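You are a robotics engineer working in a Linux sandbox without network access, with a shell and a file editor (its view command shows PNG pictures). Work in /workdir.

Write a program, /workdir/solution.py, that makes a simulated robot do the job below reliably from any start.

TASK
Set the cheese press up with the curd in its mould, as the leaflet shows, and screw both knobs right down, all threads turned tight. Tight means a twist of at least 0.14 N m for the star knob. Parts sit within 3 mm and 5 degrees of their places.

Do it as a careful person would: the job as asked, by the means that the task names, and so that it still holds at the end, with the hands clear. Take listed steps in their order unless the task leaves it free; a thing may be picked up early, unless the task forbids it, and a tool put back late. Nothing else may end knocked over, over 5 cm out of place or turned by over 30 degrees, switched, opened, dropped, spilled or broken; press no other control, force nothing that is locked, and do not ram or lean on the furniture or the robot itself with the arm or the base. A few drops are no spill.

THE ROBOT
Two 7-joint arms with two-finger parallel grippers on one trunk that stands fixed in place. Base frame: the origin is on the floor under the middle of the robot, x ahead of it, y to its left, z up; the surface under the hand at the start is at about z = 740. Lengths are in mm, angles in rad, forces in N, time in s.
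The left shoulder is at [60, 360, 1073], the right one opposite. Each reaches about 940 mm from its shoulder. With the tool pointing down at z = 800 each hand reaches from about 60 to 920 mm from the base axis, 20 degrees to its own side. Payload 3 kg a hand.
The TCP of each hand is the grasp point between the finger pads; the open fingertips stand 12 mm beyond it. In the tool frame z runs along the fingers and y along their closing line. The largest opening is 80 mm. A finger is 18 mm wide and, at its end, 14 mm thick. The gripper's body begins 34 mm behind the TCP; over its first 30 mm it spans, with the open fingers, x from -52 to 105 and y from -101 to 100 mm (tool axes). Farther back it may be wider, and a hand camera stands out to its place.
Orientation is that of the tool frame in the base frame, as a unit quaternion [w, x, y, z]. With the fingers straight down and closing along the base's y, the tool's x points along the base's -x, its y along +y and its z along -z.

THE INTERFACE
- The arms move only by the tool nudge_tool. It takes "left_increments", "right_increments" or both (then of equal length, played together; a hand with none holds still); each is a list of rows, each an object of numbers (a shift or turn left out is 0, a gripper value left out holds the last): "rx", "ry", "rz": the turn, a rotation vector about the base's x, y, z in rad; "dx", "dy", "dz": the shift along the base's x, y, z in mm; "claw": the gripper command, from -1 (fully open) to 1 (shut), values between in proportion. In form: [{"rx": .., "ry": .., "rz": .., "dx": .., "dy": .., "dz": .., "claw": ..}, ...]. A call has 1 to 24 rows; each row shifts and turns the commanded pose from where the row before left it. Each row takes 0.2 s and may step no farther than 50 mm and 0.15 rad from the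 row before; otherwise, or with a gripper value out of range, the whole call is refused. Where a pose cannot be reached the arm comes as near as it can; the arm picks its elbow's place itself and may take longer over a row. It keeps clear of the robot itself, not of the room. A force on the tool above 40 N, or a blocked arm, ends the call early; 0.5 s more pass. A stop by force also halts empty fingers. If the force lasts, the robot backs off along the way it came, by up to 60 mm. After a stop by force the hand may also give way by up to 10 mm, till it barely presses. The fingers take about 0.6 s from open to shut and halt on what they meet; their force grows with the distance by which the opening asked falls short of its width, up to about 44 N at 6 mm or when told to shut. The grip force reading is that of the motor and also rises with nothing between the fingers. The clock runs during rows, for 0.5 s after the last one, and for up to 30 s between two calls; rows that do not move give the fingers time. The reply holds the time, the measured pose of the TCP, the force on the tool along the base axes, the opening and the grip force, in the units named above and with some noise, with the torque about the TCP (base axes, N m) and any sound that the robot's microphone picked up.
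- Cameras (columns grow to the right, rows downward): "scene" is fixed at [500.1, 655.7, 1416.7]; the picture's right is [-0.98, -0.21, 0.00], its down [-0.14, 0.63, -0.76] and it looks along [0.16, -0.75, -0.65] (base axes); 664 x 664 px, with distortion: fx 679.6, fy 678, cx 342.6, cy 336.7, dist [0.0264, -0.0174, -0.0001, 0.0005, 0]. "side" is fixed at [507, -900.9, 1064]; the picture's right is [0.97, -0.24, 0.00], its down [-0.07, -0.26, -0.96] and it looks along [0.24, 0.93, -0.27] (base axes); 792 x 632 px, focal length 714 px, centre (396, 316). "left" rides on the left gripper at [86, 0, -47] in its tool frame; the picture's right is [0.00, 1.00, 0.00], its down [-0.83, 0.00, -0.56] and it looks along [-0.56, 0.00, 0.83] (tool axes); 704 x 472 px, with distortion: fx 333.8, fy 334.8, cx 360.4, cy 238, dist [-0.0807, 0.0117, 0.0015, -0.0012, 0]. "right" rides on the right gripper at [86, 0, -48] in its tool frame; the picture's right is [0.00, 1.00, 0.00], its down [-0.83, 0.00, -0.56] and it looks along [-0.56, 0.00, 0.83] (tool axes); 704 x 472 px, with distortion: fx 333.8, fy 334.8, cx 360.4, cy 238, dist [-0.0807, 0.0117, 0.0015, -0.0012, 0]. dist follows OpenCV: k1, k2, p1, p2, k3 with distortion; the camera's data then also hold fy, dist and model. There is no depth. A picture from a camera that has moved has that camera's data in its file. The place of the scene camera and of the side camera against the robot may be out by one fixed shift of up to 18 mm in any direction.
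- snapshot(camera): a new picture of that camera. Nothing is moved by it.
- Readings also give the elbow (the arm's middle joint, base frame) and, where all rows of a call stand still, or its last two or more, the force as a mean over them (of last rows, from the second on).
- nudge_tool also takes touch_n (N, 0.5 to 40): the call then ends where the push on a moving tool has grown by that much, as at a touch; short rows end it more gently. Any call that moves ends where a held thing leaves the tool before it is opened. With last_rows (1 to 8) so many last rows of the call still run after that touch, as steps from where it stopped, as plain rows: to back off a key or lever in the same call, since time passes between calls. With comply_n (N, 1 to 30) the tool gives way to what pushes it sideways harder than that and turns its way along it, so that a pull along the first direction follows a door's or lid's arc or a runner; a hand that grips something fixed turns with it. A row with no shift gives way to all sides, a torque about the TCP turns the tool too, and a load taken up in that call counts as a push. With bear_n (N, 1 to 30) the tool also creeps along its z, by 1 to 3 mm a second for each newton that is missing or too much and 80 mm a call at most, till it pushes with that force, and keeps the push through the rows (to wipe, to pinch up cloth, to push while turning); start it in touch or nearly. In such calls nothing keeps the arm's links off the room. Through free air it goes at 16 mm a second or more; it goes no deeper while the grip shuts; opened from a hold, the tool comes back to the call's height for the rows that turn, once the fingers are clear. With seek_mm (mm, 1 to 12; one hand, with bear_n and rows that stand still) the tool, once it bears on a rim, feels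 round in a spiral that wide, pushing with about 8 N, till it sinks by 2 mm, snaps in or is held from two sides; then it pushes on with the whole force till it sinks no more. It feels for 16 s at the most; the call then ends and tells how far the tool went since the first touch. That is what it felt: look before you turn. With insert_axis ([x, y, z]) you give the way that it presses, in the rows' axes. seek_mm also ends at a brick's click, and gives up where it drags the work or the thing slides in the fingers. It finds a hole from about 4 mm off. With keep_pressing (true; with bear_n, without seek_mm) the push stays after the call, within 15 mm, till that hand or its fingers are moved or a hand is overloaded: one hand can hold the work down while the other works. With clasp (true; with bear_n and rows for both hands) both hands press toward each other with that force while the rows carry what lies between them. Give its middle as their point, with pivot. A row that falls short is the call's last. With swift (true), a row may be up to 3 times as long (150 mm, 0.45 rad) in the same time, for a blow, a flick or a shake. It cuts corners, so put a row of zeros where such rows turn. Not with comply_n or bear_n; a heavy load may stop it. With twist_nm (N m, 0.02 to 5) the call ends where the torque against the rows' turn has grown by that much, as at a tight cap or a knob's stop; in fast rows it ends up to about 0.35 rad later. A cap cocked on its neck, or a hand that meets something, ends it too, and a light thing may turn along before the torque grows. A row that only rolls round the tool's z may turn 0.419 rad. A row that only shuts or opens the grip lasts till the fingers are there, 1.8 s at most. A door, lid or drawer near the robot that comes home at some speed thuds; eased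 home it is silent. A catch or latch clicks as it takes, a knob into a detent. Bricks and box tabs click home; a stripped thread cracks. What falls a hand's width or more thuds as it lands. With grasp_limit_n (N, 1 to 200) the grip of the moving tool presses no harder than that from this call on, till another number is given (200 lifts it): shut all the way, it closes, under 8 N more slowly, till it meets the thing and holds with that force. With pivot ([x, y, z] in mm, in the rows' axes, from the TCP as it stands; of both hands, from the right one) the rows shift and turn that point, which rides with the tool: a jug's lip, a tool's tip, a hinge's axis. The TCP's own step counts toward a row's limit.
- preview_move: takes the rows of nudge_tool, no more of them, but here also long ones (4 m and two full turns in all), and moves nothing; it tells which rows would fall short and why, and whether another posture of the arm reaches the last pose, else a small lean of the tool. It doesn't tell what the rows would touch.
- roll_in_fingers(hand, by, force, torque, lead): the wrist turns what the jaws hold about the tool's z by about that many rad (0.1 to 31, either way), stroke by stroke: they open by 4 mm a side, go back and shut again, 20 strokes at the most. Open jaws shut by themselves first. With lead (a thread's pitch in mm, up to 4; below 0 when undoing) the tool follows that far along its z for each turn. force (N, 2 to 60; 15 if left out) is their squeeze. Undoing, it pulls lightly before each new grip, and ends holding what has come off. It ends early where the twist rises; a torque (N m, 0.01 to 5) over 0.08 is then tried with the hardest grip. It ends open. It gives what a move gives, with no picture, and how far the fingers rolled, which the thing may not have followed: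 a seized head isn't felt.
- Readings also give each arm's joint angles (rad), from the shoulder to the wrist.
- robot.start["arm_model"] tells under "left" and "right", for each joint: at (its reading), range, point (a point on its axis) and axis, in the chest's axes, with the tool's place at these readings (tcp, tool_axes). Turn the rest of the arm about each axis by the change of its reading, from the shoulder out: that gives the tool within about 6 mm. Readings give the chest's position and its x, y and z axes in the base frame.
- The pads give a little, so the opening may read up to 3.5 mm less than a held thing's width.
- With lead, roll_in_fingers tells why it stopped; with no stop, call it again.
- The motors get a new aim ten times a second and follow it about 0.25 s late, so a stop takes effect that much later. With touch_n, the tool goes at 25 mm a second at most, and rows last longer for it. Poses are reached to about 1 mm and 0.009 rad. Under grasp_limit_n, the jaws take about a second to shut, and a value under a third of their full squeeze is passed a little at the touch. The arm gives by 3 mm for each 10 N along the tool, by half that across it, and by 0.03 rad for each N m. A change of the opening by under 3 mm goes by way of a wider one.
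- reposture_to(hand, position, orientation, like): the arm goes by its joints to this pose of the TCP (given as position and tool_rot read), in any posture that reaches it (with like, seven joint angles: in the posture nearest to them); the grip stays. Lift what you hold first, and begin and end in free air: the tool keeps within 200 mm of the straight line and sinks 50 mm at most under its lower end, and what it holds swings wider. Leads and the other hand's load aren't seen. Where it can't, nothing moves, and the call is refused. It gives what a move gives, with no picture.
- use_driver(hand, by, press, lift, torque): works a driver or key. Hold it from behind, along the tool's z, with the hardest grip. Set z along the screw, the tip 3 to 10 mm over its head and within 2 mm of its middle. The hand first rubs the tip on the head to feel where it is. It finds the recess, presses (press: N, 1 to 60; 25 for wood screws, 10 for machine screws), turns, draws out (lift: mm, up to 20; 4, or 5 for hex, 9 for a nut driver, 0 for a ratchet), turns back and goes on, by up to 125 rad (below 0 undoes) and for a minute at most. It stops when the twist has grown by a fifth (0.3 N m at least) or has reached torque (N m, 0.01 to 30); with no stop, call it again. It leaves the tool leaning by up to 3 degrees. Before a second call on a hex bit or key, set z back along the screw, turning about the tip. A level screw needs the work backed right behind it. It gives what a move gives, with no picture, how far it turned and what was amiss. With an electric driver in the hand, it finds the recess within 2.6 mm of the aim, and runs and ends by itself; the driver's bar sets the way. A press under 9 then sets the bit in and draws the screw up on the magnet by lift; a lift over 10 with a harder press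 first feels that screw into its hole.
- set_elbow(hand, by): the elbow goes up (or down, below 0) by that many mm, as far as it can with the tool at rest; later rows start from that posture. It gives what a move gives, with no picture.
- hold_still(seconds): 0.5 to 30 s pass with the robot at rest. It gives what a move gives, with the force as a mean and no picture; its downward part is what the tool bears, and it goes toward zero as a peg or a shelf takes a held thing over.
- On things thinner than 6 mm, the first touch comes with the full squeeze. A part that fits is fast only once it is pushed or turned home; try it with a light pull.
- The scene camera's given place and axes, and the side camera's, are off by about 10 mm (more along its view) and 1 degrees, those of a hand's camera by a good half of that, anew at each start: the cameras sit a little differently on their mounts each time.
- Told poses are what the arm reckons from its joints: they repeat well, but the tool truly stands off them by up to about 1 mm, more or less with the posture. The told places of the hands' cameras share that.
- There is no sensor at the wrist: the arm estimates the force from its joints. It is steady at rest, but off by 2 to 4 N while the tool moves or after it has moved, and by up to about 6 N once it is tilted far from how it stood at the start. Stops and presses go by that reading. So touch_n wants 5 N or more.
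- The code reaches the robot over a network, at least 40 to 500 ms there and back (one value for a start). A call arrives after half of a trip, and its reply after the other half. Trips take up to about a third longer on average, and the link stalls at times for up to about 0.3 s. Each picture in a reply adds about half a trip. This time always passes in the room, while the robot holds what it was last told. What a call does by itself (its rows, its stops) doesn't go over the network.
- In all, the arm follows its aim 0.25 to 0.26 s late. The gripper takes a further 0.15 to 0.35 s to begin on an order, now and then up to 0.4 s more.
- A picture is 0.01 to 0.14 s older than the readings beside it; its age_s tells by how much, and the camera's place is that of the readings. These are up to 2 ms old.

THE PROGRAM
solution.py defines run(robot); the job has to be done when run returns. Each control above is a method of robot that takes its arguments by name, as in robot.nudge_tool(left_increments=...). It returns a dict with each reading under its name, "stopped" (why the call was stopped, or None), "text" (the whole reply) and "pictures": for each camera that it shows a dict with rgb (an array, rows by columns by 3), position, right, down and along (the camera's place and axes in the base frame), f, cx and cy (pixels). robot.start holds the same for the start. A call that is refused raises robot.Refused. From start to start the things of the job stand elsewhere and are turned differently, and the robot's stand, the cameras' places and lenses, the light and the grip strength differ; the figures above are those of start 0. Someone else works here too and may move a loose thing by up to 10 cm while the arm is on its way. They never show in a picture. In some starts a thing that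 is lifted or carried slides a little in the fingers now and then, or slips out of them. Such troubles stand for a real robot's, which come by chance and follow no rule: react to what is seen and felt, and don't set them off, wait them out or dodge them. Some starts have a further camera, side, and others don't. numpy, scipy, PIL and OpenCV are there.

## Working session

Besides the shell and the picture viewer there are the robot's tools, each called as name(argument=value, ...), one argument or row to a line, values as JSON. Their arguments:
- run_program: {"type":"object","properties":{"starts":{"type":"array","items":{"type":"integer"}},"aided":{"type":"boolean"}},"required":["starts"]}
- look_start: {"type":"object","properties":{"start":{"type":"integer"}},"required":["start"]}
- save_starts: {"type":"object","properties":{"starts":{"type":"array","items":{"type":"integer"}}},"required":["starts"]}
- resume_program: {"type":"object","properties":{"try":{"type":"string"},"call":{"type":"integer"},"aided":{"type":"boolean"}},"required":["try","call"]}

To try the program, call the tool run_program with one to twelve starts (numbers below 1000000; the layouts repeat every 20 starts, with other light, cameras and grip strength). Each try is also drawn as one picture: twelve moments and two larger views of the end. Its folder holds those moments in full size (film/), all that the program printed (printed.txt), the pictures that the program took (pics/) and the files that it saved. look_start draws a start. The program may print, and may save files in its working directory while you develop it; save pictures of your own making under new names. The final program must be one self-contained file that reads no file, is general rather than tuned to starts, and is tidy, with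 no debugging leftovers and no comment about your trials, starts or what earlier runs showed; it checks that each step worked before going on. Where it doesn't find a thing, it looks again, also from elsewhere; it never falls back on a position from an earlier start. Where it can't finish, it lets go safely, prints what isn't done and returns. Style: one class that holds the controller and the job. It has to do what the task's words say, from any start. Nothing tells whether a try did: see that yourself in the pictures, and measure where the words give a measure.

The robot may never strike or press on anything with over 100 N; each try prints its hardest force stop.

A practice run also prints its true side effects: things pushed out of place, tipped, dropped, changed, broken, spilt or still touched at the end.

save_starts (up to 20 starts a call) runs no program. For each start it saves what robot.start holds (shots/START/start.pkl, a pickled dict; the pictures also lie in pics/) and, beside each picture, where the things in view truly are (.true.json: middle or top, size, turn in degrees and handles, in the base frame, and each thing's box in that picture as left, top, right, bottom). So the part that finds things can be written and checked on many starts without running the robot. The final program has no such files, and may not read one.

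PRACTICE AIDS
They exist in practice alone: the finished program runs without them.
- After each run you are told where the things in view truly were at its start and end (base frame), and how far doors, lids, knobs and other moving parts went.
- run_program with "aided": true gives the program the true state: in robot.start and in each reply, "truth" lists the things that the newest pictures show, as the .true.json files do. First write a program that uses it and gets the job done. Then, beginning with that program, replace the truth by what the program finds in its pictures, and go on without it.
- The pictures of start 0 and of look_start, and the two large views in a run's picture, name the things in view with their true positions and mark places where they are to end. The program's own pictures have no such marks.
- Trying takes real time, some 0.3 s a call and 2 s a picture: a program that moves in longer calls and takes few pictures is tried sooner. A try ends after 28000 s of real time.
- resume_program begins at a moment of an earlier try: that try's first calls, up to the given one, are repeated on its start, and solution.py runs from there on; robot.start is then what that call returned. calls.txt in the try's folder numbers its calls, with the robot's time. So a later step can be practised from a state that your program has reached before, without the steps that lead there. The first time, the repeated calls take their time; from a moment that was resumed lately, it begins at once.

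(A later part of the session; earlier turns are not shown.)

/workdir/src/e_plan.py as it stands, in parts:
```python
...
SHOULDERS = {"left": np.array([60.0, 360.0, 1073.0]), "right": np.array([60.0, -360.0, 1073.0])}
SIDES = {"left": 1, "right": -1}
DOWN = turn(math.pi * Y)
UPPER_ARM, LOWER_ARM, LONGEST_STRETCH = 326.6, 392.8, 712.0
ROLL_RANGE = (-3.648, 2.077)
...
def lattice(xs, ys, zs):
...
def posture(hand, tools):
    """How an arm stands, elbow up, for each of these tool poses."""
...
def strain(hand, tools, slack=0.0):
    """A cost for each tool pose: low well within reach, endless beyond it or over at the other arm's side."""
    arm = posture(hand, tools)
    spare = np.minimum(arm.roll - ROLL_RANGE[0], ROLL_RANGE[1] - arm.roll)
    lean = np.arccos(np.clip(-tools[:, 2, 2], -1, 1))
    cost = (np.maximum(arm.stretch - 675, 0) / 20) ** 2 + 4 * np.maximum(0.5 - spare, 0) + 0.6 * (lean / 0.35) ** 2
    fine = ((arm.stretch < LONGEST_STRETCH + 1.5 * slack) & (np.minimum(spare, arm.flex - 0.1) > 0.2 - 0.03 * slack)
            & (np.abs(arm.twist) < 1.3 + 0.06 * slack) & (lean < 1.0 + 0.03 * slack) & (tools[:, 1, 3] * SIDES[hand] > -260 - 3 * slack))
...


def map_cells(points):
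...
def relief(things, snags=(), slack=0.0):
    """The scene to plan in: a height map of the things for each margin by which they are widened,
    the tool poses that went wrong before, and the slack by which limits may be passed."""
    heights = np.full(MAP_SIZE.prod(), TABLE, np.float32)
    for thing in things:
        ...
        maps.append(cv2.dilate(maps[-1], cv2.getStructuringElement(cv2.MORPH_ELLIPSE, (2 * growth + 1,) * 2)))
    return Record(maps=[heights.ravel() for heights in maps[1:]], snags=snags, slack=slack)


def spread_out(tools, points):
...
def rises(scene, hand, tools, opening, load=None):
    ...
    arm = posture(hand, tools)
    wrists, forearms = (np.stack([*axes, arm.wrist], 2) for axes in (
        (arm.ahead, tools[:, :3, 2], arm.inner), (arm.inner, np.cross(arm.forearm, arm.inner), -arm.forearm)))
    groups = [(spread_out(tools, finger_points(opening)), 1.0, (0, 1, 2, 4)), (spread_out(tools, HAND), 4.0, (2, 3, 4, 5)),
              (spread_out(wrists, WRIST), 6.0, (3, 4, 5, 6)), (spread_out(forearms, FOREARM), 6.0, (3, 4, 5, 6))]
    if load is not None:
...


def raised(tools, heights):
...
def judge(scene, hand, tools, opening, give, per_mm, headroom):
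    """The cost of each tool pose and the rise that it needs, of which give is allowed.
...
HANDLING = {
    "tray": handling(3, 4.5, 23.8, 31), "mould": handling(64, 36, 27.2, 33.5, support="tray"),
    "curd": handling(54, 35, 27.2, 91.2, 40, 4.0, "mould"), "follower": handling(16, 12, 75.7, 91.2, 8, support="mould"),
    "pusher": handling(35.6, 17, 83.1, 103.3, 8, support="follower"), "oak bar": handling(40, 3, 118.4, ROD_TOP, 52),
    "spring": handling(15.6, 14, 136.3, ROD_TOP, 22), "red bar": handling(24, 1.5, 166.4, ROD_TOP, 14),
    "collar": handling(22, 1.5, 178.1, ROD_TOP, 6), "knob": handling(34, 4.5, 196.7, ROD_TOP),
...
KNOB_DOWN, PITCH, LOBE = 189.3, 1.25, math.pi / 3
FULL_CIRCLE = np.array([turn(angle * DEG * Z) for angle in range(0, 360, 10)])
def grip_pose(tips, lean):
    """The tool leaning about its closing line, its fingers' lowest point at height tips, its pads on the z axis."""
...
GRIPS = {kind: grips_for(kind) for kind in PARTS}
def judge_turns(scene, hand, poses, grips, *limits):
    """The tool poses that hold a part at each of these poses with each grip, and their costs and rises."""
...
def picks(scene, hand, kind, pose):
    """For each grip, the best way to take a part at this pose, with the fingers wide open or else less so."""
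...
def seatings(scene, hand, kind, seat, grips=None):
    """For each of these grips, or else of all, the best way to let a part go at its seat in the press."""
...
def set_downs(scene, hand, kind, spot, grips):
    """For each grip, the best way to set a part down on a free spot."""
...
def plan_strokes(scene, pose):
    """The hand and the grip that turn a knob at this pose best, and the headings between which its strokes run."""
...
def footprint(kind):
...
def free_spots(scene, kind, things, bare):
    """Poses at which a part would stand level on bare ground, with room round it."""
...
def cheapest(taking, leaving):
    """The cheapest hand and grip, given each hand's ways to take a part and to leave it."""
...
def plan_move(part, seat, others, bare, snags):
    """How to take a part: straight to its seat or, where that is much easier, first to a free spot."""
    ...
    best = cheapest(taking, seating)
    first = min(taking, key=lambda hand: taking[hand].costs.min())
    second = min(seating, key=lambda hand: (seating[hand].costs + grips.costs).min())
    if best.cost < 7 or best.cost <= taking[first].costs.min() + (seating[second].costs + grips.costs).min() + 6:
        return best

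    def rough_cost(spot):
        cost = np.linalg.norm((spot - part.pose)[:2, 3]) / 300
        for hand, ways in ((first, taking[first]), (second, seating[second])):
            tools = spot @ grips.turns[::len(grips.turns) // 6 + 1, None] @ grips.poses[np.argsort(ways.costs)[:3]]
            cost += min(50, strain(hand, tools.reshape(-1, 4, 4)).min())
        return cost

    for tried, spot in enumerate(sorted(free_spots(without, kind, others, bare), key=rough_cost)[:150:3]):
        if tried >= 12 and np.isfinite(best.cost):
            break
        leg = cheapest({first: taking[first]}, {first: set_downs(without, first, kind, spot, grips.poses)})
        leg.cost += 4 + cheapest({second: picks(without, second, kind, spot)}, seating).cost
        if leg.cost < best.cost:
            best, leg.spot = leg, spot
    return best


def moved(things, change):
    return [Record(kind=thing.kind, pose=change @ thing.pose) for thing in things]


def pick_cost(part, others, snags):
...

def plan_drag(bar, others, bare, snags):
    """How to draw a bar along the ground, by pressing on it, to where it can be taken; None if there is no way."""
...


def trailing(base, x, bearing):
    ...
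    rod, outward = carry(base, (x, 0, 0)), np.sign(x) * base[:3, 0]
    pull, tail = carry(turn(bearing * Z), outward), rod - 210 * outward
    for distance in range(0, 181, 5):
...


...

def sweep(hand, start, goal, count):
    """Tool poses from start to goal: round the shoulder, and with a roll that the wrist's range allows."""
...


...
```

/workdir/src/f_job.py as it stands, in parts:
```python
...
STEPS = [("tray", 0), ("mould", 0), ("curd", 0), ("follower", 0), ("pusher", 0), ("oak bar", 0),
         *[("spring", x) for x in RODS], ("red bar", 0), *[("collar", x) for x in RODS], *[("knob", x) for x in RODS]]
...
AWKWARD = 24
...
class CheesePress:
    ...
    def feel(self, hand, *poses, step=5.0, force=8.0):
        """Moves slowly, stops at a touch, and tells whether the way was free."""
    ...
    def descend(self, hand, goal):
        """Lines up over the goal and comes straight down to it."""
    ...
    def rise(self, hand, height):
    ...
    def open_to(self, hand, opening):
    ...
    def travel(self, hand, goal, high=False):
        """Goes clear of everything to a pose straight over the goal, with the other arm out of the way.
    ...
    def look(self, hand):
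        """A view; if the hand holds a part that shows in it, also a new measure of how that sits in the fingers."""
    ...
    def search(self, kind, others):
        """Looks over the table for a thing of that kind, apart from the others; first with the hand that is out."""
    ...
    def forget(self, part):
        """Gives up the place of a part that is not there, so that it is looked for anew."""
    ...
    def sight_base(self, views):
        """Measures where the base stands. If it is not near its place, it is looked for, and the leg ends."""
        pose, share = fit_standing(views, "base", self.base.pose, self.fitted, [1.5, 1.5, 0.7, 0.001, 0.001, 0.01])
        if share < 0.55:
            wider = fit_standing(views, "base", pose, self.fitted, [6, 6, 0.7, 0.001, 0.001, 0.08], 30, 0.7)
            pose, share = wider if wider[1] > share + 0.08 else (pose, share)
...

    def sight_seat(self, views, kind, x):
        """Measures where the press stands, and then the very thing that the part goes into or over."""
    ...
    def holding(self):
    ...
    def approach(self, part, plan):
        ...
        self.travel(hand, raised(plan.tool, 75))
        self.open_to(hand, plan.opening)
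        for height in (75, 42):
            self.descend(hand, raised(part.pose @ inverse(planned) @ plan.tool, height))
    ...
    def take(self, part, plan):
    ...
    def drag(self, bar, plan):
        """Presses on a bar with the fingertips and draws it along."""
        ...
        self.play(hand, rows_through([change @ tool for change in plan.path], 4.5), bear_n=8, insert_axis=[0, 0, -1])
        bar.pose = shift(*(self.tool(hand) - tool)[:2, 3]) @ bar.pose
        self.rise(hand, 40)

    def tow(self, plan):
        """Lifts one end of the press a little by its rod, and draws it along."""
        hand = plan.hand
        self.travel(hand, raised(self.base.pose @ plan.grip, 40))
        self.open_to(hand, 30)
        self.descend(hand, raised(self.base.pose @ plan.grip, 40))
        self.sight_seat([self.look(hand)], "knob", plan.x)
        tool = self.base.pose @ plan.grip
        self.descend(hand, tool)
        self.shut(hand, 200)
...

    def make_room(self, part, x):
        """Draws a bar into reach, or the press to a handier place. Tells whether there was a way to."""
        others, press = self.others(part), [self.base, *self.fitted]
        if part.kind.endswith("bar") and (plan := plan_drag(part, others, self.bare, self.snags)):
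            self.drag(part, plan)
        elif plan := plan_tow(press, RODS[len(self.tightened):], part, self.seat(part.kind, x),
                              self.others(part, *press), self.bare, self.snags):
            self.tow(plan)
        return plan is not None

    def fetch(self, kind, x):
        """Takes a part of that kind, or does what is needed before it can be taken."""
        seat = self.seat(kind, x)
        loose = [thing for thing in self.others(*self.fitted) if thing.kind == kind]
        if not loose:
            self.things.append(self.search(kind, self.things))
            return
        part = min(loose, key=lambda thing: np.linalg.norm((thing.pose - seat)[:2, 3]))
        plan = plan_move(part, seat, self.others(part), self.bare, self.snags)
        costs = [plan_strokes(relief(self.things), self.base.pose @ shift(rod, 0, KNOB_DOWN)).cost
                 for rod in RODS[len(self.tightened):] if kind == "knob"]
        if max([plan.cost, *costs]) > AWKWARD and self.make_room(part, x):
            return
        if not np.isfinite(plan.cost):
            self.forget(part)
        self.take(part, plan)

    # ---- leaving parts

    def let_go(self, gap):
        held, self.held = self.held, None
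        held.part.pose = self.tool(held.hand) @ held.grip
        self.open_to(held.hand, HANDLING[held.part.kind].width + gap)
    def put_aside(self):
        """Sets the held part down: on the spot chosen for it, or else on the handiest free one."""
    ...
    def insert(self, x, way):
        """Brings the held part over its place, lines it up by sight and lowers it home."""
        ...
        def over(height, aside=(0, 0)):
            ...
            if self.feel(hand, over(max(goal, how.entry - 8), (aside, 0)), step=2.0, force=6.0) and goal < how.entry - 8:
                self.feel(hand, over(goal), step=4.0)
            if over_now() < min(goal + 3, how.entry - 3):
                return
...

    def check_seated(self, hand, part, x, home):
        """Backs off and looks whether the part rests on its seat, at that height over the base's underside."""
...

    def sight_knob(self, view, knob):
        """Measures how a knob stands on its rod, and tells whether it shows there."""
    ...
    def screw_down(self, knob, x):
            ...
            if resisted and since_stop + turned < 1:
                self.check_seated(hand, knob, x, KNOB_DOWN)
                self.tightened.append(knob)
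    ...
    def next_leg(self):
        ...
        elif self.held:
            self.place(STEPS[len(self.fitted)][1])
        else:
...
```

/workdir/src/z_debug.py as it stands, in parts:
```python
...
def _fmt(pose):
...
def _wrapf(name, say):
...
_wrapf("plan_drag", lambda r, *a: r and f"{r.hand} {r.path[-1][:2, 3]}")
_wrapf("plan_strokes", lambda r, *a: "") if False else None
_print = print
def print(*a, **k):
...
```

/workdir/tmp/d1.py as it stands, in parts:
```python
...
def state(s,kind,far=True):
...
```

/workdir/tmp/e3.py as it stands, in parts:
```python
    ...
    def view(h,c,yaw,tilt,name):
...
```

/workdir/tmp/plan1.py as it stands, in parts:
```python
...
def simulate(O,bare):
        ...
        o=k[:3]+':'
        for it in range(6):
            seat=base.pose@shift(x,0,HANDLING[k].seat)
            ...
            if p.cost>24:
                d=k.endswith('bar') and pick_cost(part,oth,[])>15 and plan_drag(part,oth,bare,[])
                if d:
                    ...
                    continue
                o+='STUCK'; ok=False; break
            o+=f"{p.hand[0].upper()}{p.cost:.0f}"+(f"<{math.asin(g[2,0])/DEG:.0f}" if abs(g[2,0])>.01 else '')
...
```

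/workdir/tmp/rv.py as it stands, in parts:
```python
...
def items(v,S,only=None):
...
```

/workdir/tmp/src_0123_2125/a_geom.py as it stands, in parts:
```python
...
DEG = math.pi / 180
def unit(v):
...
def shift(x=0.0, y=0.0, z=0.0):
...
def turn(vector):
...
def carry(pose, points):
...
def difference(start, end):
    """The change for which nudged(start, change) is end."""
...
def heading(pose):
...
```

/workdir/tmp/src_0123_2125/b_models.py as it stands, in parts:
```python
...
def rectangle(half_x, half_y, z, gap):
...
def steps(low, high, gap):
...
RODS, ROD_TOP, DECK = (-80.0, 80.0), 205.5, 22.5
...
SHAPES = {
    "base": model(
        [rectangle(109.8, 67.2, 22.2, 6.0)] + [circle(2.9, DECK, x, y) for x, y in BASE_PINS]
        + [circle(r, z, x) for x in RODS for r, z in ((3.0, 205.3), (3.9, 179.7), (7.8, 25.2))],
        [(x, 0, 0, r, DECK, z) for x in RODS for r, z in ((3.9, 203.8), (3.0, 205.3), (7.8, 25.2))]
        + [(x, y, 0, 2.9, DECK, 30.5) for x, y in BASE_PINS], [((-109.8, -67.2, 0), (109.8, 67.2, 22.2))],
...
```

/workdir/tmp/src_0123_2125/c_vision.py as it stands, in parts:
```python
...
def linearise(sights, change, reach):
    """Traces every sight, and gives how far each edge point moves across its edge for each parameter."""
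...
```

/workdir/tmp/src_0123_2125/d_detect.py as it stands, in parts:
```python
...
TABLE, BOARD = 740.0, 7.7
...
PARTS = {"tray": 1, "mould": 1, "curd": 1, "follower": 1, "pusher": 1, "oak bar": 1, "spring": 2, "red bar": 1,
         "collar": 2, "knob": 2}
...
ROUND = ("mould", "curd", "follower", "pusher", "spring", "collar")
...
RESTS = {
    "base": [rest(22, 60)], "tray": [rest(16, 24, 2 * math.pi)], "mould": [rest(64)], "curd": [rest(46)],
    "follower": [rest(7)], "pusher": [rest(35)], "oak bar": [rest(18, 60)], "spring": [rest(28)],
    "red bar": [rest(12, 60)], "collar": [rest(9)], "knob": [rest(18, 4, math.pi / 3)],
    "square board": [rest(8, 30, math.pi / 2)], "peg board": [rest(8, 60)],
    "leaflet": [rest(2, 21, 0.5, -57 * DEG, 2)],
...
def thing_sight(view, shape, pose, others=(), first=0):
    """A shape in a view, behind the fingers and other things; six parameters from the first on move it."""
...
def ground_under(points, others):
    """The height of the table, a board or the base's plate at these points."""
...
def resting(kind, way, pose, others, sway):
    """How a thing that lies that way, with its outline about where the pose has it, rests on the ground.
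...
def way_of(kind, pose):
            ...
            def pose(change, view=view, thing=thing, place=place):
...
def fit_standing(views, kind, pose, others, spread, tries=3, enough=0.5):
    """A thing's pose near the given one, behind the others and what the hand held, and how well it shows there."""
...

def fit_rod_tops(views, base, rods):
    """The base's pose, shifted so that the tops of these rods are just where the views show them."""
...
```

```bash
cd /workdir && export OMP_NUM_THREADS=1; python3 - <<'E'
p='src/e_plan.py'; s=open(p).read()
s=s.replace("UPPER_ARM, LOWER_ARM, LONGEST_STRETCH = 326.6, 392.8, 712.0","UPPER_ARM, LOWER_ARM, LONGEST_STRETCH = 326.6, 392.8, 716.5")
s=s.replace("arm.stretch < LONGEST_STRETCH + 1.5 * slack","arm.stretch < LONGEST_STRETCH + slack")
s=s.replace('''    """The scene to plan in: a height map of the things for each margin by which they are widened,
    the tool poses that went wrong before, and the slack by which limits may be passed."""''','''    """The scene to plan in: a height map of the things for each margin by which they are widened, the frame that
    leads into the maps, the tool poses that went wrong before, and the slack by which limits may be passed."""''')
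s=s.replace("for heights in maps[1:]], snags=snags, slack=slack)","for heights in maps[1:]], frame=shift(), snags=snags, slack=slack)")
a=s.index("    wrists, forearms = (np.stack("); b=s.index("    groups = [(spread_out(tools, finger_points")
s=s[:a]+'''    wrists, forearms = tools.copy(), tools.copy()
    wrists[:, :3] = np.stack([arm.ahead, tools[:, :3, 2], arm.inner, arm.wrist], 2)
    forearms[:, :3] = np.stack([arm.inner, np.cross(arm.forearm, arm.inner), -arm.forearm, arm.wrist], 2)
    tools, wrists, forearms = scene.frame @ tools, scene.frame @ wrists, scene.frame @ forearms
'''+s[b:]
a=s.index("    first = min(taking, key=lambda hand: taking[hand].costs.min())"); b=s.index("def moved(things, change):")
s=s[:a]+'''    first = min(taking, key=lambda hand: taking[hand].costs.min())
    least = taking[first].costs.min() + min((ways.costs + grips.costs).min() for ways in seating.values())
    if best.cost < 7 or best.cost <= least + 6:
        return best

    def rough_cost(spot):
        def reach(hand, ways):
            some = np.argsort(ways.costs)[:3]
            tools = spot @ grips.turns[::len(grips.turns) // 6 + 1, None] @ grips.poses[some]
            return min(50, (strain(hand, tools.reshape(-1, 4, 4)).reshape(-1, 3) + ways.costs[some]).min())
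        return (np.linalg.norm((spot - part.pose)[:2, 3]) / 300 + reach(first, taking[first])
                + min(reach(hand, seating[hand]) for hand in SIDES))

    for tried, spot in enumerate(sorted(free_spots(without, kind, others, bare), key=rough_cost)[:180:3]):
        if tried >= 12 and np.isfinite(best.cost):
            break
        leg = cheapest({first: taking[first]}, {first: set_downs(without, first, kind, spot, grips.poses)})
        if leg.cost + 4 < best.cost:
            leg.cost += 4 + cheapest({hand: picks(without, hand, kind, spot) for hand in SIDES}, seating).cost
            if leg.cost < best.cost:
                best, leg.spot = leg, spot
    return best


'''+s[b:]
a=s.index("def plan_drag(bar, others, bare, snags):"); b=s.index("def sweep(hand, start, goal, count):")
s=s[:a]+'''def best_hold(scene, path, tools, opening):
    """The cost, the hand and the one of these tool poses that go along with a path of changes best."""
    best = Record(cost=math.inf)
    for hand in SIDES:
        some = tools[np.isfinite(strain(hand, tools) + strain(hand, path[-1] @ tools))]
        if len(some):
            costs = judge_turns(scene, hand, np.array(path[:0:-3] + path[:1]), some, opening, 0, 0, 45).costs.max(0)
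            if costs.min() < best.cost:
                best = Record(cost=costs.min(), hand=hand, tool=some[costs.argmin()], opening=opening, path=path)
    return best


def slides(bar, others, bare):
    """The paths, in small steps, along which a bar can slide without meeting anything."""
    scene, outline = relief(others), carry(bar.pose, footprint(bar.kind))
    paths, seen = [[shift()]], {(0, 0)}
    for path in paths:
        ground = ground_under(carry(path[-1], outline), others).max()
        for step in ((-1, 0), (0, -1), (0, 1), (-1, -1), (-1, 1)) if len(path) < 32 else ():
            place = tuple(np.rint(path[-1][:2, 3] / 10) + step)
            change = shift(*np.multiply(place, 10))
            cells = map_cells(carry(change, outline))
            if (place not in seen and bare[cells].mean() > 0.75
                    and scene.maps[min(len(path) - 1, 1)][cells].max() < ground + 1.5):
                seen.add(place)
                paths.append([*path, change])
    return paths[1:]


def plan_drag(bar, others, bare, snags):
    """How to draw a bar along the ground, by pressing on it, to where it is easier to take; None if there is no way."""
    scene, grips, way = relief(others, snags), GRIPS[bar.kind], RESTS[bar.kind][0]
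    tops = carry(bar.pose, lattice(steps(-84, 84, 28), [0], [SHAPES[bar.kind].height]))
    leans = (FULL_CIRCLE[::2, None] @ np.array([grip_pose(0, lean * DEG) for lean in range(0, 43, 6)])).reshape(-1, 4, 4)
    presses = np.vstack([shift(*top) @ leans for top in tops])
    level = (shift(*bar.pose[:3, 3]) @ turn(heading(bar.pose) * Z) @ grips.turns[:, None] @ grips.poses[::2]).reshape(-1, 4, 4)

    def rough_cost(path):
        costs = np.minimum(*(strain(hand, path[-1] @ level) for hand in SIDES)) + np.tile(grips.costs[::2], 2)
        return costs.min() + len(path) / 6

    best, limit = None, min(pick_cost(bar, others, snags), 30) - 10
    for path in sorted(slides(bar, others, bare), key=rough_cost)[:40:2] if limit > 0 else ():
        there = Record(kind=bar.kind, pose=resting(bar.kind, way, path[-1] @ bar.pose, others, (0, 0)))
        cost = pick_cost(there, others, snags) + len(path) / 6
        hold = best_hold(scene, path, presses, 4) if cost < limit else None
        if hold and cost + hold.cost / 4 < limit:
            best, limit = hold, cost + hold.cost / 4
    return best


def trailing(base, x, bearing):
    """How the base moves, step by step, while its rod at x is drawn at this bearing and its other end trails."""
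    rod, outward = carry(base, (x, 0, 0)), np.sign(x) * base[:3, 0]
    pull, tail, way = carry(turn(bearing * Z), outward), rod - 210 * outward, outward
    for distance in range(0, 181, 10):
        hitch = rod + distance * pull
        way = unit(hitch - tail)
        tail = hitch - 210 * way
        yield shift(*hitch) @ turn((math.atan2(way[1], way[0]) - math.atan2(outward[1], outward[0])) * Z) @ shift(*-rod)


def tows(base, rods, scene, bare):
    """Where the base gets to by one tow at these rods, then by two and by three: a list of journeys for each."""
    outline = carry(base, rectangle(109.8, 67.2, 0, 4.0)[:, :3])

    def crowding(change):
        cells = map_cells(carry(change, outline))
        return ((scene.maps[2][cells] > TABLE + 2).sum() + 5 * (scene.maps[0][cells] > TABLE + 2).sum()
                + (~bare[cells]).sum() / 20)

    journeys, seen, allowed = [Record(change=shift(), length=0, first=None)], set(), crowding(shift()) + 1.5
    for _ in range(3):
        starts, journeys = journeys[::len(journeys) // 100 + 1], []
        for start, x, bearing in itertools.product(starts, rods, range(-120, 121, 20)):
            changes = (change @ start.change for change in trailing(start.change @ base, x, bearing * DEG))
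            path = list(itertools.takewhile(lambda change: crowding(change) < allowed, changes))
            for end in range(len(path) - 1, 1, -2):
                place = tuple(np.rint(carry(path[end] @ base, lattice(RODS, [0], [0]))[:, :2].ravel() / 16))
                if place not in seen:
                    seen.add(place)
                    journeys.append(Record(change=path[end], length=start.length + 100 + 10 * end,
                                           first=start.first or Record(x=x, path=path[:end + 1])))
        yield journeys


def plan_tow(press, rods, part, seat, others, bare, snags):
    """How to begin drawing the press by these rods to where the part is easier to take and to fit
    and the knobs are easier to turn; None if there is no such place."""
    base, scene, alone, kind = press[0].pose, relief([part, *others], snags), relief(press), part.kind
    opening, takes = min(80, HANDLING[kind].width + 9), {}
    for hand in SIDES:
        found = judge_turns(scene, hand, part.pose @ GRIPS[kind].turns, GRIPS[kind].poses, opening, 4, 0.5, 60)
        some = np.argsort(found.costs.ravel())[:min(24, np.isfinite(found.costs).sum())]
        takes[hand] = found.tools.reshape(-1, 4, 4)[some]

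    def rough_cost(journey):
        alone.frame = inverse(journey.change)
        taking = [judge(alone, hand, tools, opening, 4, 0.5, 0)[0].min() for hand, tools in takes.items() if len(tools)]
        far = [min(np.linalg.norm(carry(journey.change @ base, (x, 0, 0))[:2] - shoulder[:2])
                   for shoulder in SHOULDERS.values()) for x in RODS]
        return min([30, *taking]) + np.maximum(np.subtract(far, 760), 0).sum() / 15 + journey.length / 100

    def hardship(change):
        things = [*moved(press, change), *others]
        around = relief(things, snags)
        costs = [pick_cost(part, things, snags),
                 min(seatings(around, hand, kind, change @ seat).costs.min() for hand in SIDES)]
        costs += [plan_strokes(around, change @ base @ shift(x, 0, KNOB_DOWN)).cost for x in rods]
        return np.minimum(costs, 40) @ (1, 1, 0.5, 0.5)[:len(costs)]

    leans = np.array([grip_pose(ROD_TOP - 16, lean * DEG) for lean in range(-12, 25, 6)])
    grips, best, limit = (FULL_CIRCLE[::3, None] @ leans).reshape(-1, 4, 4), None, hardship(shift()) - 5
    for journeys in tows(base, rods, scene, bare):
        for journey in sorted(journeys, key=rough_cost)[:30:2]:
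            cost = hardship(journey.change) + journey.length / 100
            hold = best_hold(scene, journey.first.path, base @ shift(journey.first.x) @ grips, 30) if cost < limit else None
            if hold and cost + hold.cost / 4 < limit:
                best, limit, hold.x = hold, cost + hold.cost / 4, journey.first.x
        if best and limit < 22:
            break
    return best


'''+s[b:]
s=s.replace("pull, tail, way = carry(turn(bearing * Z), outward), rod - 210 * outward, outward","pull, tail = carry(turn(bearing * Z), outward), rod - 210 * outward")
open(p,'w').write(s)
p='tmp/plan1.py'; s=open(p).read()
s=s.replace("d=k.endswith('bar') and pick_cost(part,oth,[])>15 and plan_drag","d=k.endswith('bar') and plan_drag")
s=s.replace('''o+='STUCK'; ok=False; break''','''if not np.isfinite(p.cost): o+='STUCK'; ok=False; break''')
open(p,'w').write(s)
E
(python3 tmp/plan1.py 2 14 19 18 1 11 > tmp/p1.out 2>&1 &) ; python3 tmp/plan1.py 4 15 16 6 17 8; sleep 20; cat tmp/p1.out
```

```text
4 12s tra:L9<20@770,280>L2<10 mou:L1<-6 cur:L2 fol:L0 pus:TOWr0[ 5. 76.]32>R13<30@790,-220>R0 oak:R2<12d24 spr:R1 spr:R2<-6 red:R0<6 col:R0 col:R1<12 kno:R0(r3<-0,120) kno:R0<6(l3<-0,120)
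15 21s tra:L5<-10 mou:L1<6 cur:L2 fol:L0<6 pus:L0 oak:R2<12d24 spr:R1 spr:STUCK red:R1<-6 col:R0 col:R2<18 kno:R2<6(l3<-0,120) kno:L3<18(l3<-0,120)
16 6s tra:L10 mou:L6@570,-80>R2 cur:L7<-12 fol:R1<-6 pus:L3<-12 oak:R9<18d17 spr:L2<-6 spr:R1<6 red:R2<-6 col:L0<6 col:R0<6 kno:R1<12(l4<-12,120) kno:R3<24(r3<-6,120)
6 12s tra:L7 mou:L10<30@570,200>R0 cur:L6@570,60>R2 fol:R0 pus:TOWr0[-120.    7.]-46>R10<-24@690,120>L0 oak:R7<18d52 spr:R1 spr:R1<6 red:R0 col:R0 col:R0 kno:R1<12(l3<-0,120) kno:R0(r3<-0,120)
17 12s tra:L7<-10 mou:L9<30@570,160>R0 cur:L5<-6 fol:R1<-6 pus:TOWl0[-119.  -11.]46>L13<36@670,140>L0 oak:R7<18d50 spr:R1<6 spr:R1 red:R0 col:R1<-18 col:R2<24 kno:R0<6(l3<-0,120) kno:R0(r3<-0,120)
8 10s tra:L7<-10 mou:L0 cur:L2 fol:L1<-6 pus:L0 oak:R11<-18d49 spr:TOWr0[-97.   5.]-39>R1<6 spr:R5<24 red:R0 col:R0 col:R0 kno:R0(r3<-0,120) kno:R0(r3<-0,120)
2 22s tra:L7<-10 mou:L0<-6 cur:L2<6 fol:L1<6 pus:L0<-6 oak:STUCK spr:R1 spr:R6<30 red:R1<12 col:R0 col:R4<30 kno:R0(l3<-0,120) kno:R4<30(l10<-24,60)
14 28s tra:L6 mou:L0 cur:L2 fol:L0 pus:L0 oak:DRAG[-50. -50.]n6>R8<18@590,140>L2<12d24 spr:L1 spr:R4<18 red:L0 col:TOWl0[-120.   -0.]46>TOWl1[126.  49.]40>L12<36 col:R5@570,-80>L1<12 kno:L0(l3<-0,120) kno:R5@570,-80>L1<12(l6<-24,120)
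19 8s tra:L9<-20 mou:L1 cur:L2<6 fol:L1<6 pus:L0<6 oak:DRAG[-60. -50.]n7>R4<-6d47 spr:R1 spr:R5<30 red:R1<-6 col:R0 col:R3<30 kno:R0(r3<-0,120) kno:R3<30(l4<-12,120)
18 9s tra:L8@790,180>L4<-10 mou:L0<-6 cur:L2<6 fol:R0 pus:R0 oak:DRAG[-110. -120.]n13>R3<12d24 spr:R11<42 spr:R1 red:R0 col:R0 col:R0 kno:R0(r3<-0,120) kno:R0<6(l3<-0,120)
1 10s tra:L5<-10 mou:L1<-6 cur:L3<-6 fol:L1<-6 pus:L1<-12 oak:R9<18d17 spr:R12<36 spr:R1 red:R1<12 col:R9<30 col:R0 kno:TOWr0[-130.   -2.]0>L0<6(l3<-0,120) kno:R0(r3<-0,120)
11 15s tra:L9<20@590,0>R2 mou:L7<-18@670,-120>R1 cur:L6@570,60>R2<-6 fol:R1<-6 pus:R0<6 oak:R6<18d12 spr:TOWr0[-68.  17.]25>R1 spr:R3<24 red:R0 col:R7<30 col:R3<18 kno:R0(r3<-0,120) kno:R0(l3<-0,120)
```

```bash
cd /workdir && export OMP_NUM_THREADS=1; cat > tmp/d3.py <<'E'
from d1 import *
part,oth,press,bare=state(2,'oak bar')
P=slides(part,oth,bare); print(len(P)); E=np.array([p[-1][:2,3] for p in P]); print(E.min(0),E.max(0))
im=np.zeros((70,70),np.uint8)
for e in E: im[int(e[0]/10)+35,int(e[1]/10)+35]=1
for r in im[14:37][::-1]: print(''.join('#' if c else '.' for c in r[::-1]))
tops = carry(part.pose, lattice(steps(-84, 84, 28), [0], [17.7]))
leans = (FULL_CIRCLE[::2, None] @ np.array([grip_pose(0, lean * DEG) for lean in range(0, 43, 6)])).reshape(-1, 4, 4)
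for top in tops:
    T=shift(*top)@leans; c,r=judge(relief(oth),'right',T,4,0,0,45); print(top.round(),np.isfinite(strain('right',T)).sum(),np.isfinite(c).sum(),c.min())
part,oth,press,bare=state(15,'spring'); 
s1=min([t for t in oth if t.kind=='spring'],key=lambda t:0); s1.pose=press[0].pose@shift(-80,0,136.3); press.append(s1)
base=press[0].pose; rest=[t for t in oth if not any(t is d for d in press)]
for J in tows(base,RODS,relief([part,*rest]),bare):
    out=[]
    for j in J[::len(J)//60+1]:
        out.append((round(pick_cost(part,[*moved(press,j.change),*rest],[]),1),carry(j.change@base,lattice(RODS,[0],[0]))[:,:2].round().ravel().tolist()))
    print(len(J),sorted(out)[:3],sorted(out,key=lambda o:o[1][1]+o[1][3])[:3],sorted(out,key=lambda o:o[1][0]+o[1][2])[:3])
E
python3 tmp/d3.py
```

```text
195
[-240. -190.] [ 0. 40.]
......................................................................
..............................####.###################................
.................................#####################................
...................................###################................
.....................................#################................
.......................................###############................
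..........................................############................
............................................##########................
..............................................########................
................................................######................
..................................................####................
..................................................####................
..................................................####................
..................................................####................
..................................................####................
..................................................####................
..................................................####................
..................................................####................
..................................................####................
..................................................####................
..................................................####................
..................................................####................
..................................................####................
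[ 982. -304.  758.] 0 0 inf
[ 971. -329.  758.] 0 0 inf
[ 959. -355.  758.] 0 0 inf
[ 947. -380.  758.] 1 1 6.946055432051155
[ 935. -405.  758.] 3 3 5.252218899354546
[ 923. -431.  758.] 6 6 3.8580019159369594
[ 912. -456.  758.] 10 10 3.0112411330811213
80 [(np.float64(inf), [545.0, -1.0, 695.0, 54.0]), (np.float64(inf), [546.0, 145.0, 702.0, 108.0]), (np.float64(inf), [548.0, 79.0, 708.0, 85.0])] [(np.float64(inf), [568.0, -27.0, 710.0, 47.0]), (np.float64(inf), [638.0, 41.0, 792.0, -1.0]), (np.float64(inf), [606.0, 45.0, 761.0, 5.0])] [(np.float64(inf), [545.0, -1.0, 695.0, 54.0]), (np.float64(inf), [546.0, 145.0, 702.0, 108.0]), (np.float64(inf), [548.0, 79.0, 708.0, 85.0])]
1066 [(np.float64(inf), [542.0, -36.0, 684.0, 38.0]), (np.float64(inf), [547.0, 39.0, 700.0, 88.0]), (np.float64(inf), [548.0, -10.0, 698.0, 44.0])] [(np.float64(inf), [542.0, -36.0, 684.0, 38.0]), (np.float64(inf), [558.0, -33.0, 703.0, 35.0]), (np.float64(inf), [584.0, -25.0, 728.0, 44.0])] [(np.float64(inf), [542.0, -36.0, 684.0, 38.0]), (np.float64(inf), [566.0, 113.0, 660.0, -17.0]), (np.float64(inf), [548.0, -10.0, 698.0, 44.0])]
376 [(np.float64(inf), [544.0, 171.0, 663.0, 63.0]), (np.float64(inf), [545.0, 4.0, 662.0, 112.0]), (np.float64(inf), [546.0, 137.0, 699.0, 88.0])] [(np.float64(inf), [668.0, 23.0, 828.0, 23.0]), (np.float64(inf), [572.0, -24.0, 696.0, 77.0]), (np.float64(inf), [580.0, -10.0, 712.0, 79.0])] [(np.float64(inf), [574.0, 6.0, 626.0, 157.0]), (np.float64(inf), [552.0, 132.0, 653.0, 9.0]), (np.float64(inf), [544.0, 171.0, 663.0, 63.0])]
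```

```bash
cd /workdir && export OMP_NUM_THREADS=1; cat > tmp/d3.py <<'E'
from d1 import *
bar,others,press,bare=state(2,'oak bar'); snags=[]
scene, grips, way = relief(others, snags), GRIPS[bar.kind], RESTS[bar.kind][0]
tops = carry(bar.pose, lattice(steps(-84, 84, 28), [0], [SHAPES[bar.kind].height]))
leans = (FULL_CIRCLE[::2, None] @ np.array([grip_pose(0, lean * DEG) for lean in range(0, 43, 6)])).reshape(-1, 4, 4)
presses = np.vstack([shift(*top) @ leans for top in tops])
level = (shift(*bar.pose[:3, 3]) @ turn(heading(bar.pose) * Z) @ grips.turns[:, None] @ grips.poses[::2]).reshape(-1, 4, 4)
def rough_cost(path):
    costs = np.minimum(*(strain(hand, path[-1] @ level) for hand in SIDES)) + np.tile(grips.costs[::2], 2)
    return costs.min() + len(path) / 6
for path in sorted(slides(bar, others, bare), key=rough_cost)[:40:4]:
    there = Record(kind=bar.kind, pose=resting(bar.kind, way, path[-1] @ bar.pose, others, (0, 0)))
    h=best_hold(scene, path, presses, 4)
    print(path[-1][:2,3],len(path),round(rough_cost(path),1),round(pick_cost(there, others, snags),1),h.cost)
T=presses[np.isfinite(strain('right',presses))]
for p in path[::2]:
    a=posture('right',p@T); print(p[:2,3],a.stretch.round()[-10:],a.flex.round(2)[-10:],a.twist.round(1)[-10:])
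E
python3 tmp/d3.py
```

```text
[-150. -160.] 23 4.0 0.1 inf
[-160. -180.] 24 4.1 0.1 inf
[-150. -190.] 23 4.3 0.4 inf
[-170. -190.] 25 4.3 0.1 inf
[-180. -180.] 26 4.4 0.1 inf
[-190. -170.] 27 4.6 0.1 inf
[-200. -160.] 28 4.8 0.1 inf
[-140. -190.] 22 4.8 1.0 inf
[-210. -190.] 29 4.9 0.1 inf
[-220. -180.] 30 5.1 0.1 inf
[0. 0.] [710. 704. 700. 710. 700. 709. 698. 697. 715. 711.] [0.63 0.53 0.48 0.61 0.42 0.58 0.38 0.36 0.75 0.71] [-0.5 -0.7 -1.  -0.2 -0.3  0.1  0.2  1.   0.7  0.9]
[  0. -20.] [712. 705. 702. 712. 702. 712. 700. 699. 718. 714.] [0.63 0.52 0.46 0.62 0.42 0.6  0.4  0.39 0.81 0.75] [-0.5 -0.7 -1.  -0.2 -0.3  0.1  0.2  1.   0.7  0.9]
[  0. -40.] [713. 707. 703. 715. 704. 715. 704. 702. 723. 718.] [0.63 0.51 0.45 0.64 0.43 0.64 0.42 0.42 0.86 0.8 ] [-0.5 -0.7 -0.9 -0.1 -0.2  0.1  0.2  0.9  0.7  0.8]
[  0. -60.] [716. 709. 705. 718. 707. 718. 707. 705. 728. 723.] [0.64 0.51 0.44 0.69 0.45 0.69 0.45 0.45 0.88 0.85] [-0.4 -0.7 -0.9 -0.1 -0.2  0.1  0.2  0.9  0.7  0.8]
[-10. -80.] [709. 703. 700. 712. 701. 713. 702. 702. 724. 719.] [0.58 0.46 0.4  0.61 0.4  0.62 0.42 0.46 0.9  0.86] [-0.5 -0.7 -0.9 -0.1 -0.2  0.1  0.3  0.9  0.7  0.8]
[ -30. -100.] [695. 690. 689. 697. 686. 698. 688. 691. 713. 709.] [0.48 0.39 0.34 0.5  0.32 0.53 0.36 0.45 0.82 0.8 ] [-0.5 -0.8 -1.1 -0.1 -0.2  0.2  0.3  1.1  0.7  0.9]
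[ -50. -120.] [681. 678. 682. 683. 672. 685. 676. 682. 702. 700.] [0.41 0.33 0.31 0.43 0.26 0.47 0.32 0.45 0.79 0.79] [-0.6 -0.9 -1.3 -0.1 -0.2  0.2  0.4  1.1  0.8  1. ]
[ -70. -140.] [668. 668. 679. 669. 658. 673. 664. 672. 693. 691.] [0.36 0.29 0.28 0.38 0.21 0.43 0.29 0.46 0.77 0.78] [-0.6 -1.  -1.5 -0.1 -0.1  0.3  0.5  1.2  0.8  1. ]
[ -90. -160.] [656. 663. 681. 656. 646. 661. 655. 664. 684. 682.] [0.31 0.26 0.27 0.33 0.16 0.4  0.28 0.48 0.77 0.79] [-0.6 -1.1 -1.7 -0.  -0.1  0.3  0.6  1.2  0.9  1. ]
[-110. -160.] [641. 659. 676. 638. 627. 644. 641. 650. 668. 667.] [0.26 0.25 0.27 0.27 0.11 0.35 0.25 0.47 0.74 0.77] [-0.8 -1.4 -2.  -0.  -0.1  0.4  0.7  1.3  0.9  1.1]
[-130. -160.] [630. 659. 667. 620. 609. 627. 630. 636. 653. 652.] [0.23 0.26 0.26 0.22 0.06 0.3  0.23 0.46 0.71 0.75] [-0.9 -1.7 -2.2 -0.  -0.1  0.5  0.9  1.4  0.9  1.1]
[-150. -160.] [625. 657. 655. 601. 603. 611. 625. 623. 637. 637.] [0.22 0.27 0.24 0.17 0.06 0.27 0.22 0.46 0.69 0.74] [-1.2 -2.  -2.3  0.   0.6  0.6  1.2  1.5  1.   1.1]
[-170. -160.] [627. 651. 641. 583. 704. 596. 623. 609. 622. 622.] [0.24 0.26 0.22 0.12 0.54 0.24 0.24 0.47 0.67 0.73] [-1.5 -2.2 -2.4  0.   3.   0.7  1.5  1.5  1.   1.2]
[-190. -160.] [630. 641. 626. 566. 686. 584. 621. 595. 607. 608.] [0.26 0.25 0.21 0.08 0.44 0.22 0.25 0.47 0.66 0.72] [-1.8 -2.3 -2.4  0.1  3.   0.8  1.7  1.6  1.1  1.2]
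[-210. -170.] [633. 634. 614. 564. 670. 577. 614. 584. 596. 597.] [0.28 0.23 0.19 0.09 0.38 0.21 0.25 0.49 0.66 0.73] [-2.1 -2.5 -2.5  0.7  3.   1.   1.8  1.6  1.1  1.2]
```

```bash
cd /workdir && export OMP_NUM_THREADS=1; python3 - <<'E'
p='src/e_plan.py'; s=open(p).read()
a=s.index("    best, limit = None, min(pick_cost(bar, others, snags), 30) - 10"); b=s.index("def trailing(base, x, bearing):")
s=s[:a]+'''    def cost(path):
        there = Record(kind=bar.kind, pose=resting(bar.kind, way, path[-1] @ bar.pose, others, (0, 0)))
        return pick_cost(there, others, snags) + len(path) / 6

    limit = min(pick_cost(bar, others, snags), 30) - 10
    paths = sorted(slides(bar, others, bare), key=rough_cost)[:40:2] if limit > 0 else []
    for path in itertools.takewhile(lambda path: cost(path) < limit, sorted(paths, key=cost)):
        for end in range(len(path), min(len(path) - 1, 4), -3):
            hold = best_hold(scene, path[:end], presses, 4)
            if hold.cost < 16:
                return hold
    return None


'''+s[b:]
s=s.replace('''"""How to draw a bar along the ground, by pressing on it, to where it is easier to take; None if there is no way."""''','''"""How to draw a bar along the ground, by pressing on it, toward a place where it is easier to take;
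    None if there is no way."""''')
a=s.index("def moved(things, change):")
s=s[:a]+'''def plan_clearing(parts, centres, things, bare, snags):
    """How to take one of these parts that lies close to the centres to a free spot well away; None if none does."""
    def distance(pose):
        return min(np.linalg.norm((pose - centre)[:2, 3]) for centre in centres)

    for part in sorted((part for part in parts if distance(part.pose) < 210), key=lambda part: distance(part.pose)):
        kind, others = part.kind, [thing for thing in things if thing is not part]
        scene, without = relief(things, snags), relief(others, snags)
        taking = {hand: picks(scene, hand, kind, part.pose) for hand in SIDES}
        spots = [spot for spot in free_spots(without, kind, others, bare) if distance(spot) > 270 and spot[0, 3] < 740]
        for spot in sorted(spots, key=lambda spot: np.linalg.norm((spot - part.pose)[:2, 3]))[:60:3]:
            plan = cheapest(taking, {hand: set_downs(without, hand, kind, spot, GRIPS[kind].poses) for hand in SIDES})
            if plan.cost < 16:
                plan.part, plan.spot = part, spot
                return plan
    return None


'''+s[a:]
open(p,'w').write(s)

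p='src/d_detect.py'; s=open(p).read()
s=s.replace('''def fit_rod_tops(views, base, rods):''','''def in_sight(views, thing, others):
    """Whether enough of a thing's edges would show in these views to fit it."""
    sights = [thing_sight(view, SHAPES[thing.kind], thing.pose, [*others, *view.load]) for view in views]
    traced = linearise(sights, np.zeros(6), 5)
    return traced is not None and len(traced.places) >= 20


def fit_rod_tops(views, base, rods):''')
open(p,'w').write(s)

p='src/f_job.py'; s=open(p).read()
s=s.replace('''        """Measures where the base stands. If it is not near its place, it is looked for, and the leg ends."""
''','''        """Measures where the base stands. If it is not near its place, it is looked for, and the leg ends."""
        if not in_sight(views, self.base, self.fitted):
            return
''')
s=s.replace('''        bar.pose = shift(*(self.tool(hand) - tool)[:2, 3]) @ bar.pose
''','''        there = shift(*(self.tool(hand) - tool)[:2, 3]) @ bar.pose
        bar.pose = resting(bar.kind, way_of(bar.kind, there), there, self.things, (0, 0))
''')
s=s.replace('''        hand = plan.hand
        self.travel(hand, raised(self.base.pose @ plan.grip, 40))
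        self.open_to(hand, 30)
        self.descend(hand, raised(self.base.pose @ plan.grip, 40))
        self.sight_seat([self.look(hand)], "knob", plan.x)
        tool = self.base.pose @ plan.grip
''','''        hand, grip = plan.hand, inverse(self.base.pose) @ plan.tool
        self.travel(hand, raised(plan.tool, 40))
        self.open_to(hand, plan.opening)
        self.descend(hand, raised(plan.tool, 40))
        self.sight_seat([self.look(hand)], "knob", plan.x)
        tool = self.base.pose @ grip
''')
s=s.replace('''        self.open_to(hand, 30)
        self.rise(hand, 45)''','''        self.open_to(hand, plan.opening)
        self.rise(hand, 45)''')
a=s.index("    def make_room(self, part, x):"); b=s.index("    # ---- leaving parts")
s=s[:a]+'''    def make_room(self, part, x):
        """Draws a bar into reach, or the press to a handier place. Tells whether there was a way to."""
        others, press = self.others(part), [self.base, *self.fitted]
        if part.kind.endswith("bar") and (plan := plan_drag(part, others, self.bare, self.snags)):
            self.drag(part, plan)
        elif plan := plan_tow(press, RODS[len(self.tightened):], part, self.seat(part.kind, x),
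                              self.others(part, *press), self.bare, self.snags):
            self.tow(plan)
        return plan is not None

    def fetch(self, kind, x):
        """Takes a part of that kind, or does what is needed before it can be taken."""
        seat, loose = self.seat(kind, x), [thing for thing in self.others(*self.fitted) if thing.kind in PARTS]
        part = min((thing for thing in loose if thing.kind == kind), default=None,
                   key=lambda thing: np.linalg.norm((thing.pose - seat)[:2, 3]))
        if part is None:
            self.things.append(self.search(kind, self.things))
            return
        plan = plan_move(part, seat, self.others(part), self.bare, self.snags)
        costs = [plan_strokes(relief(self.things), self.base.pose @ shift(rod, 0, KNOB_DOWN)).cost
                 for rod in RODS[len(self.tightened):] if kind == "knob"]
        if max([plan.cost, *costs]) > AWKWARD and self.make_room(part, x):
            return
        if np.isfinite(max([plan.cost, *costs])):
            self.take(part, plan)
        elif plan := plan_clearing([thing for thing in loose if thing is not part], [self.base.pose, part.pose],
                                   self.things, self.bare, self.snags):
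            self.take(plan.part, plan)
        else:
            self.forget(part)

'''+s[b:]
s=s.replace('''                self.feel(hand, over(goal), step=4.0)
''','''                self.feel(hand, over(goal), step=4.0, force=12.0)
''')
a=s.index("    def check_seated(self, hand, part, x, home):"); b=s.index("    def sight_knob(self, view, knob):")
s=s[:a]+'''    def check_seated(self, hand, x, home):
        """Backs off and looks whether the newest part rests on its seat, at that height over the base's underside."""
        *around, part = self.base, *self.fitted
        kind, views, how = part.kind, [], HANDLING[part.kind]
        spread = np.array([1, 1, 1.5, 0.01, 0.01, 0 if kind in ROUND else 0.15 if kind == "knob" else 0.02])
        part.pose = shift(*self.seat(kind, x)[:2, 3], self.base.pose[2, 3] + home) @ turn(heading(part.pose) * Z)
        for _ in range(2):
            self.rise(hand, 35)
            views.append(self.look(hand))
            self.sight_base(views)
            pose, share = fit_standing(views, kind, part.pose, around, spread)
            for height in steps(0, how.entry - home, 5) if share < 0.62 else ():
                other = fit_standing(views, kind, raised(part.pose, height), around, spread * (2, 2, 2, 6, 6, 2), 6)
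                pose, share = other if other[1] > share + 0.08 else (pose, share)
            miss = difference(part.pose, pose)
            if share > 0.4 and np.abs(miss[:5] / (3, 3, 4 if kind == "spring" else 3, 0.08, 0.08)).max() < 1:
                part.pose = pose
                return
        if share < 0.4:
            self.forget(part)
        self.fitted.pop().pose = pose
        raise RuntimeError(f"the {kind} is not down on its seat")

    def place(self, kind, x):
        """Fits the held part, or puts it aside to be taken anew."""
        held, hand, part, seat = self.held, self.held.hand, self.held.part, self.seat(kind, x)
        self.reading, held.tries = self.robot.hold_still(seconds=0.5), held.tries + 1
        if self.holding():
            due = part.kind == kind and held.spot is None and held.tries < 3
            way = due and seatings(self.scene(part), hand, kind, seat, inverse(held.grip)[None])
            if not (due and np.isfinite(way.costs[0])):
                self.put_aside()
                return
            self.insert(x, way)
        self.let_go(7)
        if part.kind != kind or np.linalg.norm((part.pose - self.seat(kind, x))[:2, 3]) > 15:
            self.forget(part)
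        self.fitted.append(part)
        self.check_seated(hand, x, HANDLING[kind].seat)

'''+s[b:]
s=s.replace("self.check_seated(hand, knob, x, KNOB_DOWN)","self.check_seated(hand, x, KNOB_DOWN)")
s=s.replace("self.place(STEPS[len(self.fitted)][1])","self.place(*STEPS[len(self.fitted)])")
open(p,'w').write(s)

p='src/z_debug.py'; s=open(p).read()
s=s.replace('''_wrapf("plan_strokes", lambda r, *a: "") if False else None''','''_wrapf("plan_clearing", lambda r, *a: r and f"{r.part.kind} {r.hand} {_fmt(r.spot)}")''')
open(p,'w').write(s)

p='tmp/plan1.py'; s=open(p).read()
s=s.replace("for it in range(6):","for it in range(12):")
s=s.replace('''                if not np.isfinite(p.cost): o+='STUCK'; ok=False; break''','''                if not np.isfinite(p.cost):
                    c=plan_clearing([t for t in oth if t.kind in PARTS and not any(t is d for d in done)],[base.pose,part.pose],O,bare,[])
                    if c:
                        o+=f"CLEAR{c.part.kind[:3]}@{c.spot[0,3]:.0f},{c.spot[1,3]:.0f}>"; c.part.pose=c.spot; continue
                    o+='STUCK'; ok=False; break''')
open(p,'w').write(s)
E
(python3 tmp/plan1.py 2 14 19 18 > tmp/p1.out 2>&1 &) ; python3 tmp/plan1.py 15; sleep 30; cat tmp/p1.out
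```

```text
15 58s tra:L5<-10 mou:L1<6 cur:L2 fol:L0<6 pus:L0 oak:R2<12d24 spr:R1 spr:CLEARkno@670,-200>CLEARcol@710,-240>STUCK red:R1<-6 col:R0 col:R2<18 kno:R0(l3<-0,120) kno:L3<18(l3<-0,120)
2 12s tra:L7<-10 mou:L0<-6 cur:L2<6 fol:L1<6 pus:L0<-6 oak:DRAG[ -60. -130.]n14>DRAG[-90. -30.]n10>R2<18d17 spr:R1 spr:R6<30 red:R1<12 col:R0 col:R4<30 kno:R0(l3<-0,120) kno:R4<30(l10<-24,60)
14 29s tra:L6 mou:L0 cur:L2 fol:L0 pus:L0 oak:DRAG[-50. -50.]n6>R8<18@590,140>L2<12d24 spr:L1 spr:R4<18 red:L0 col:TOWl0[-120.   -0.]46>TOWl1[126.  49.]40>L12<36 col:R5@570,-80>L1<12 kno:L0(l3<-0,120) kno:R5@570,-80>L1<12(l6<-24,120)
19 9s tra:L9<-20 mou:L1 cur:L2<6 fol:L1<6 pus:L0<6 oak:DRAG[-60. -50.]n7>R4<-6d47 spr:R1 spr:R5<30 red:R1<-6 col:R0 col:R3<30 kno:R0(r3<-0,120) kno:R3<30(l4<-12,120)
18 10s tra:L8@790,180>L4<-10 mou:L0<-6 cur:L2<6 fol:R0 pus:R0 oak:DRAG[-110. -120.]n13>R3<12d24 spr:R11<42 spr:R1 red:R0 col:R0 col:R0 kno:R0(r3<-0,120) kno:R0<6(l3<-0,120)
```

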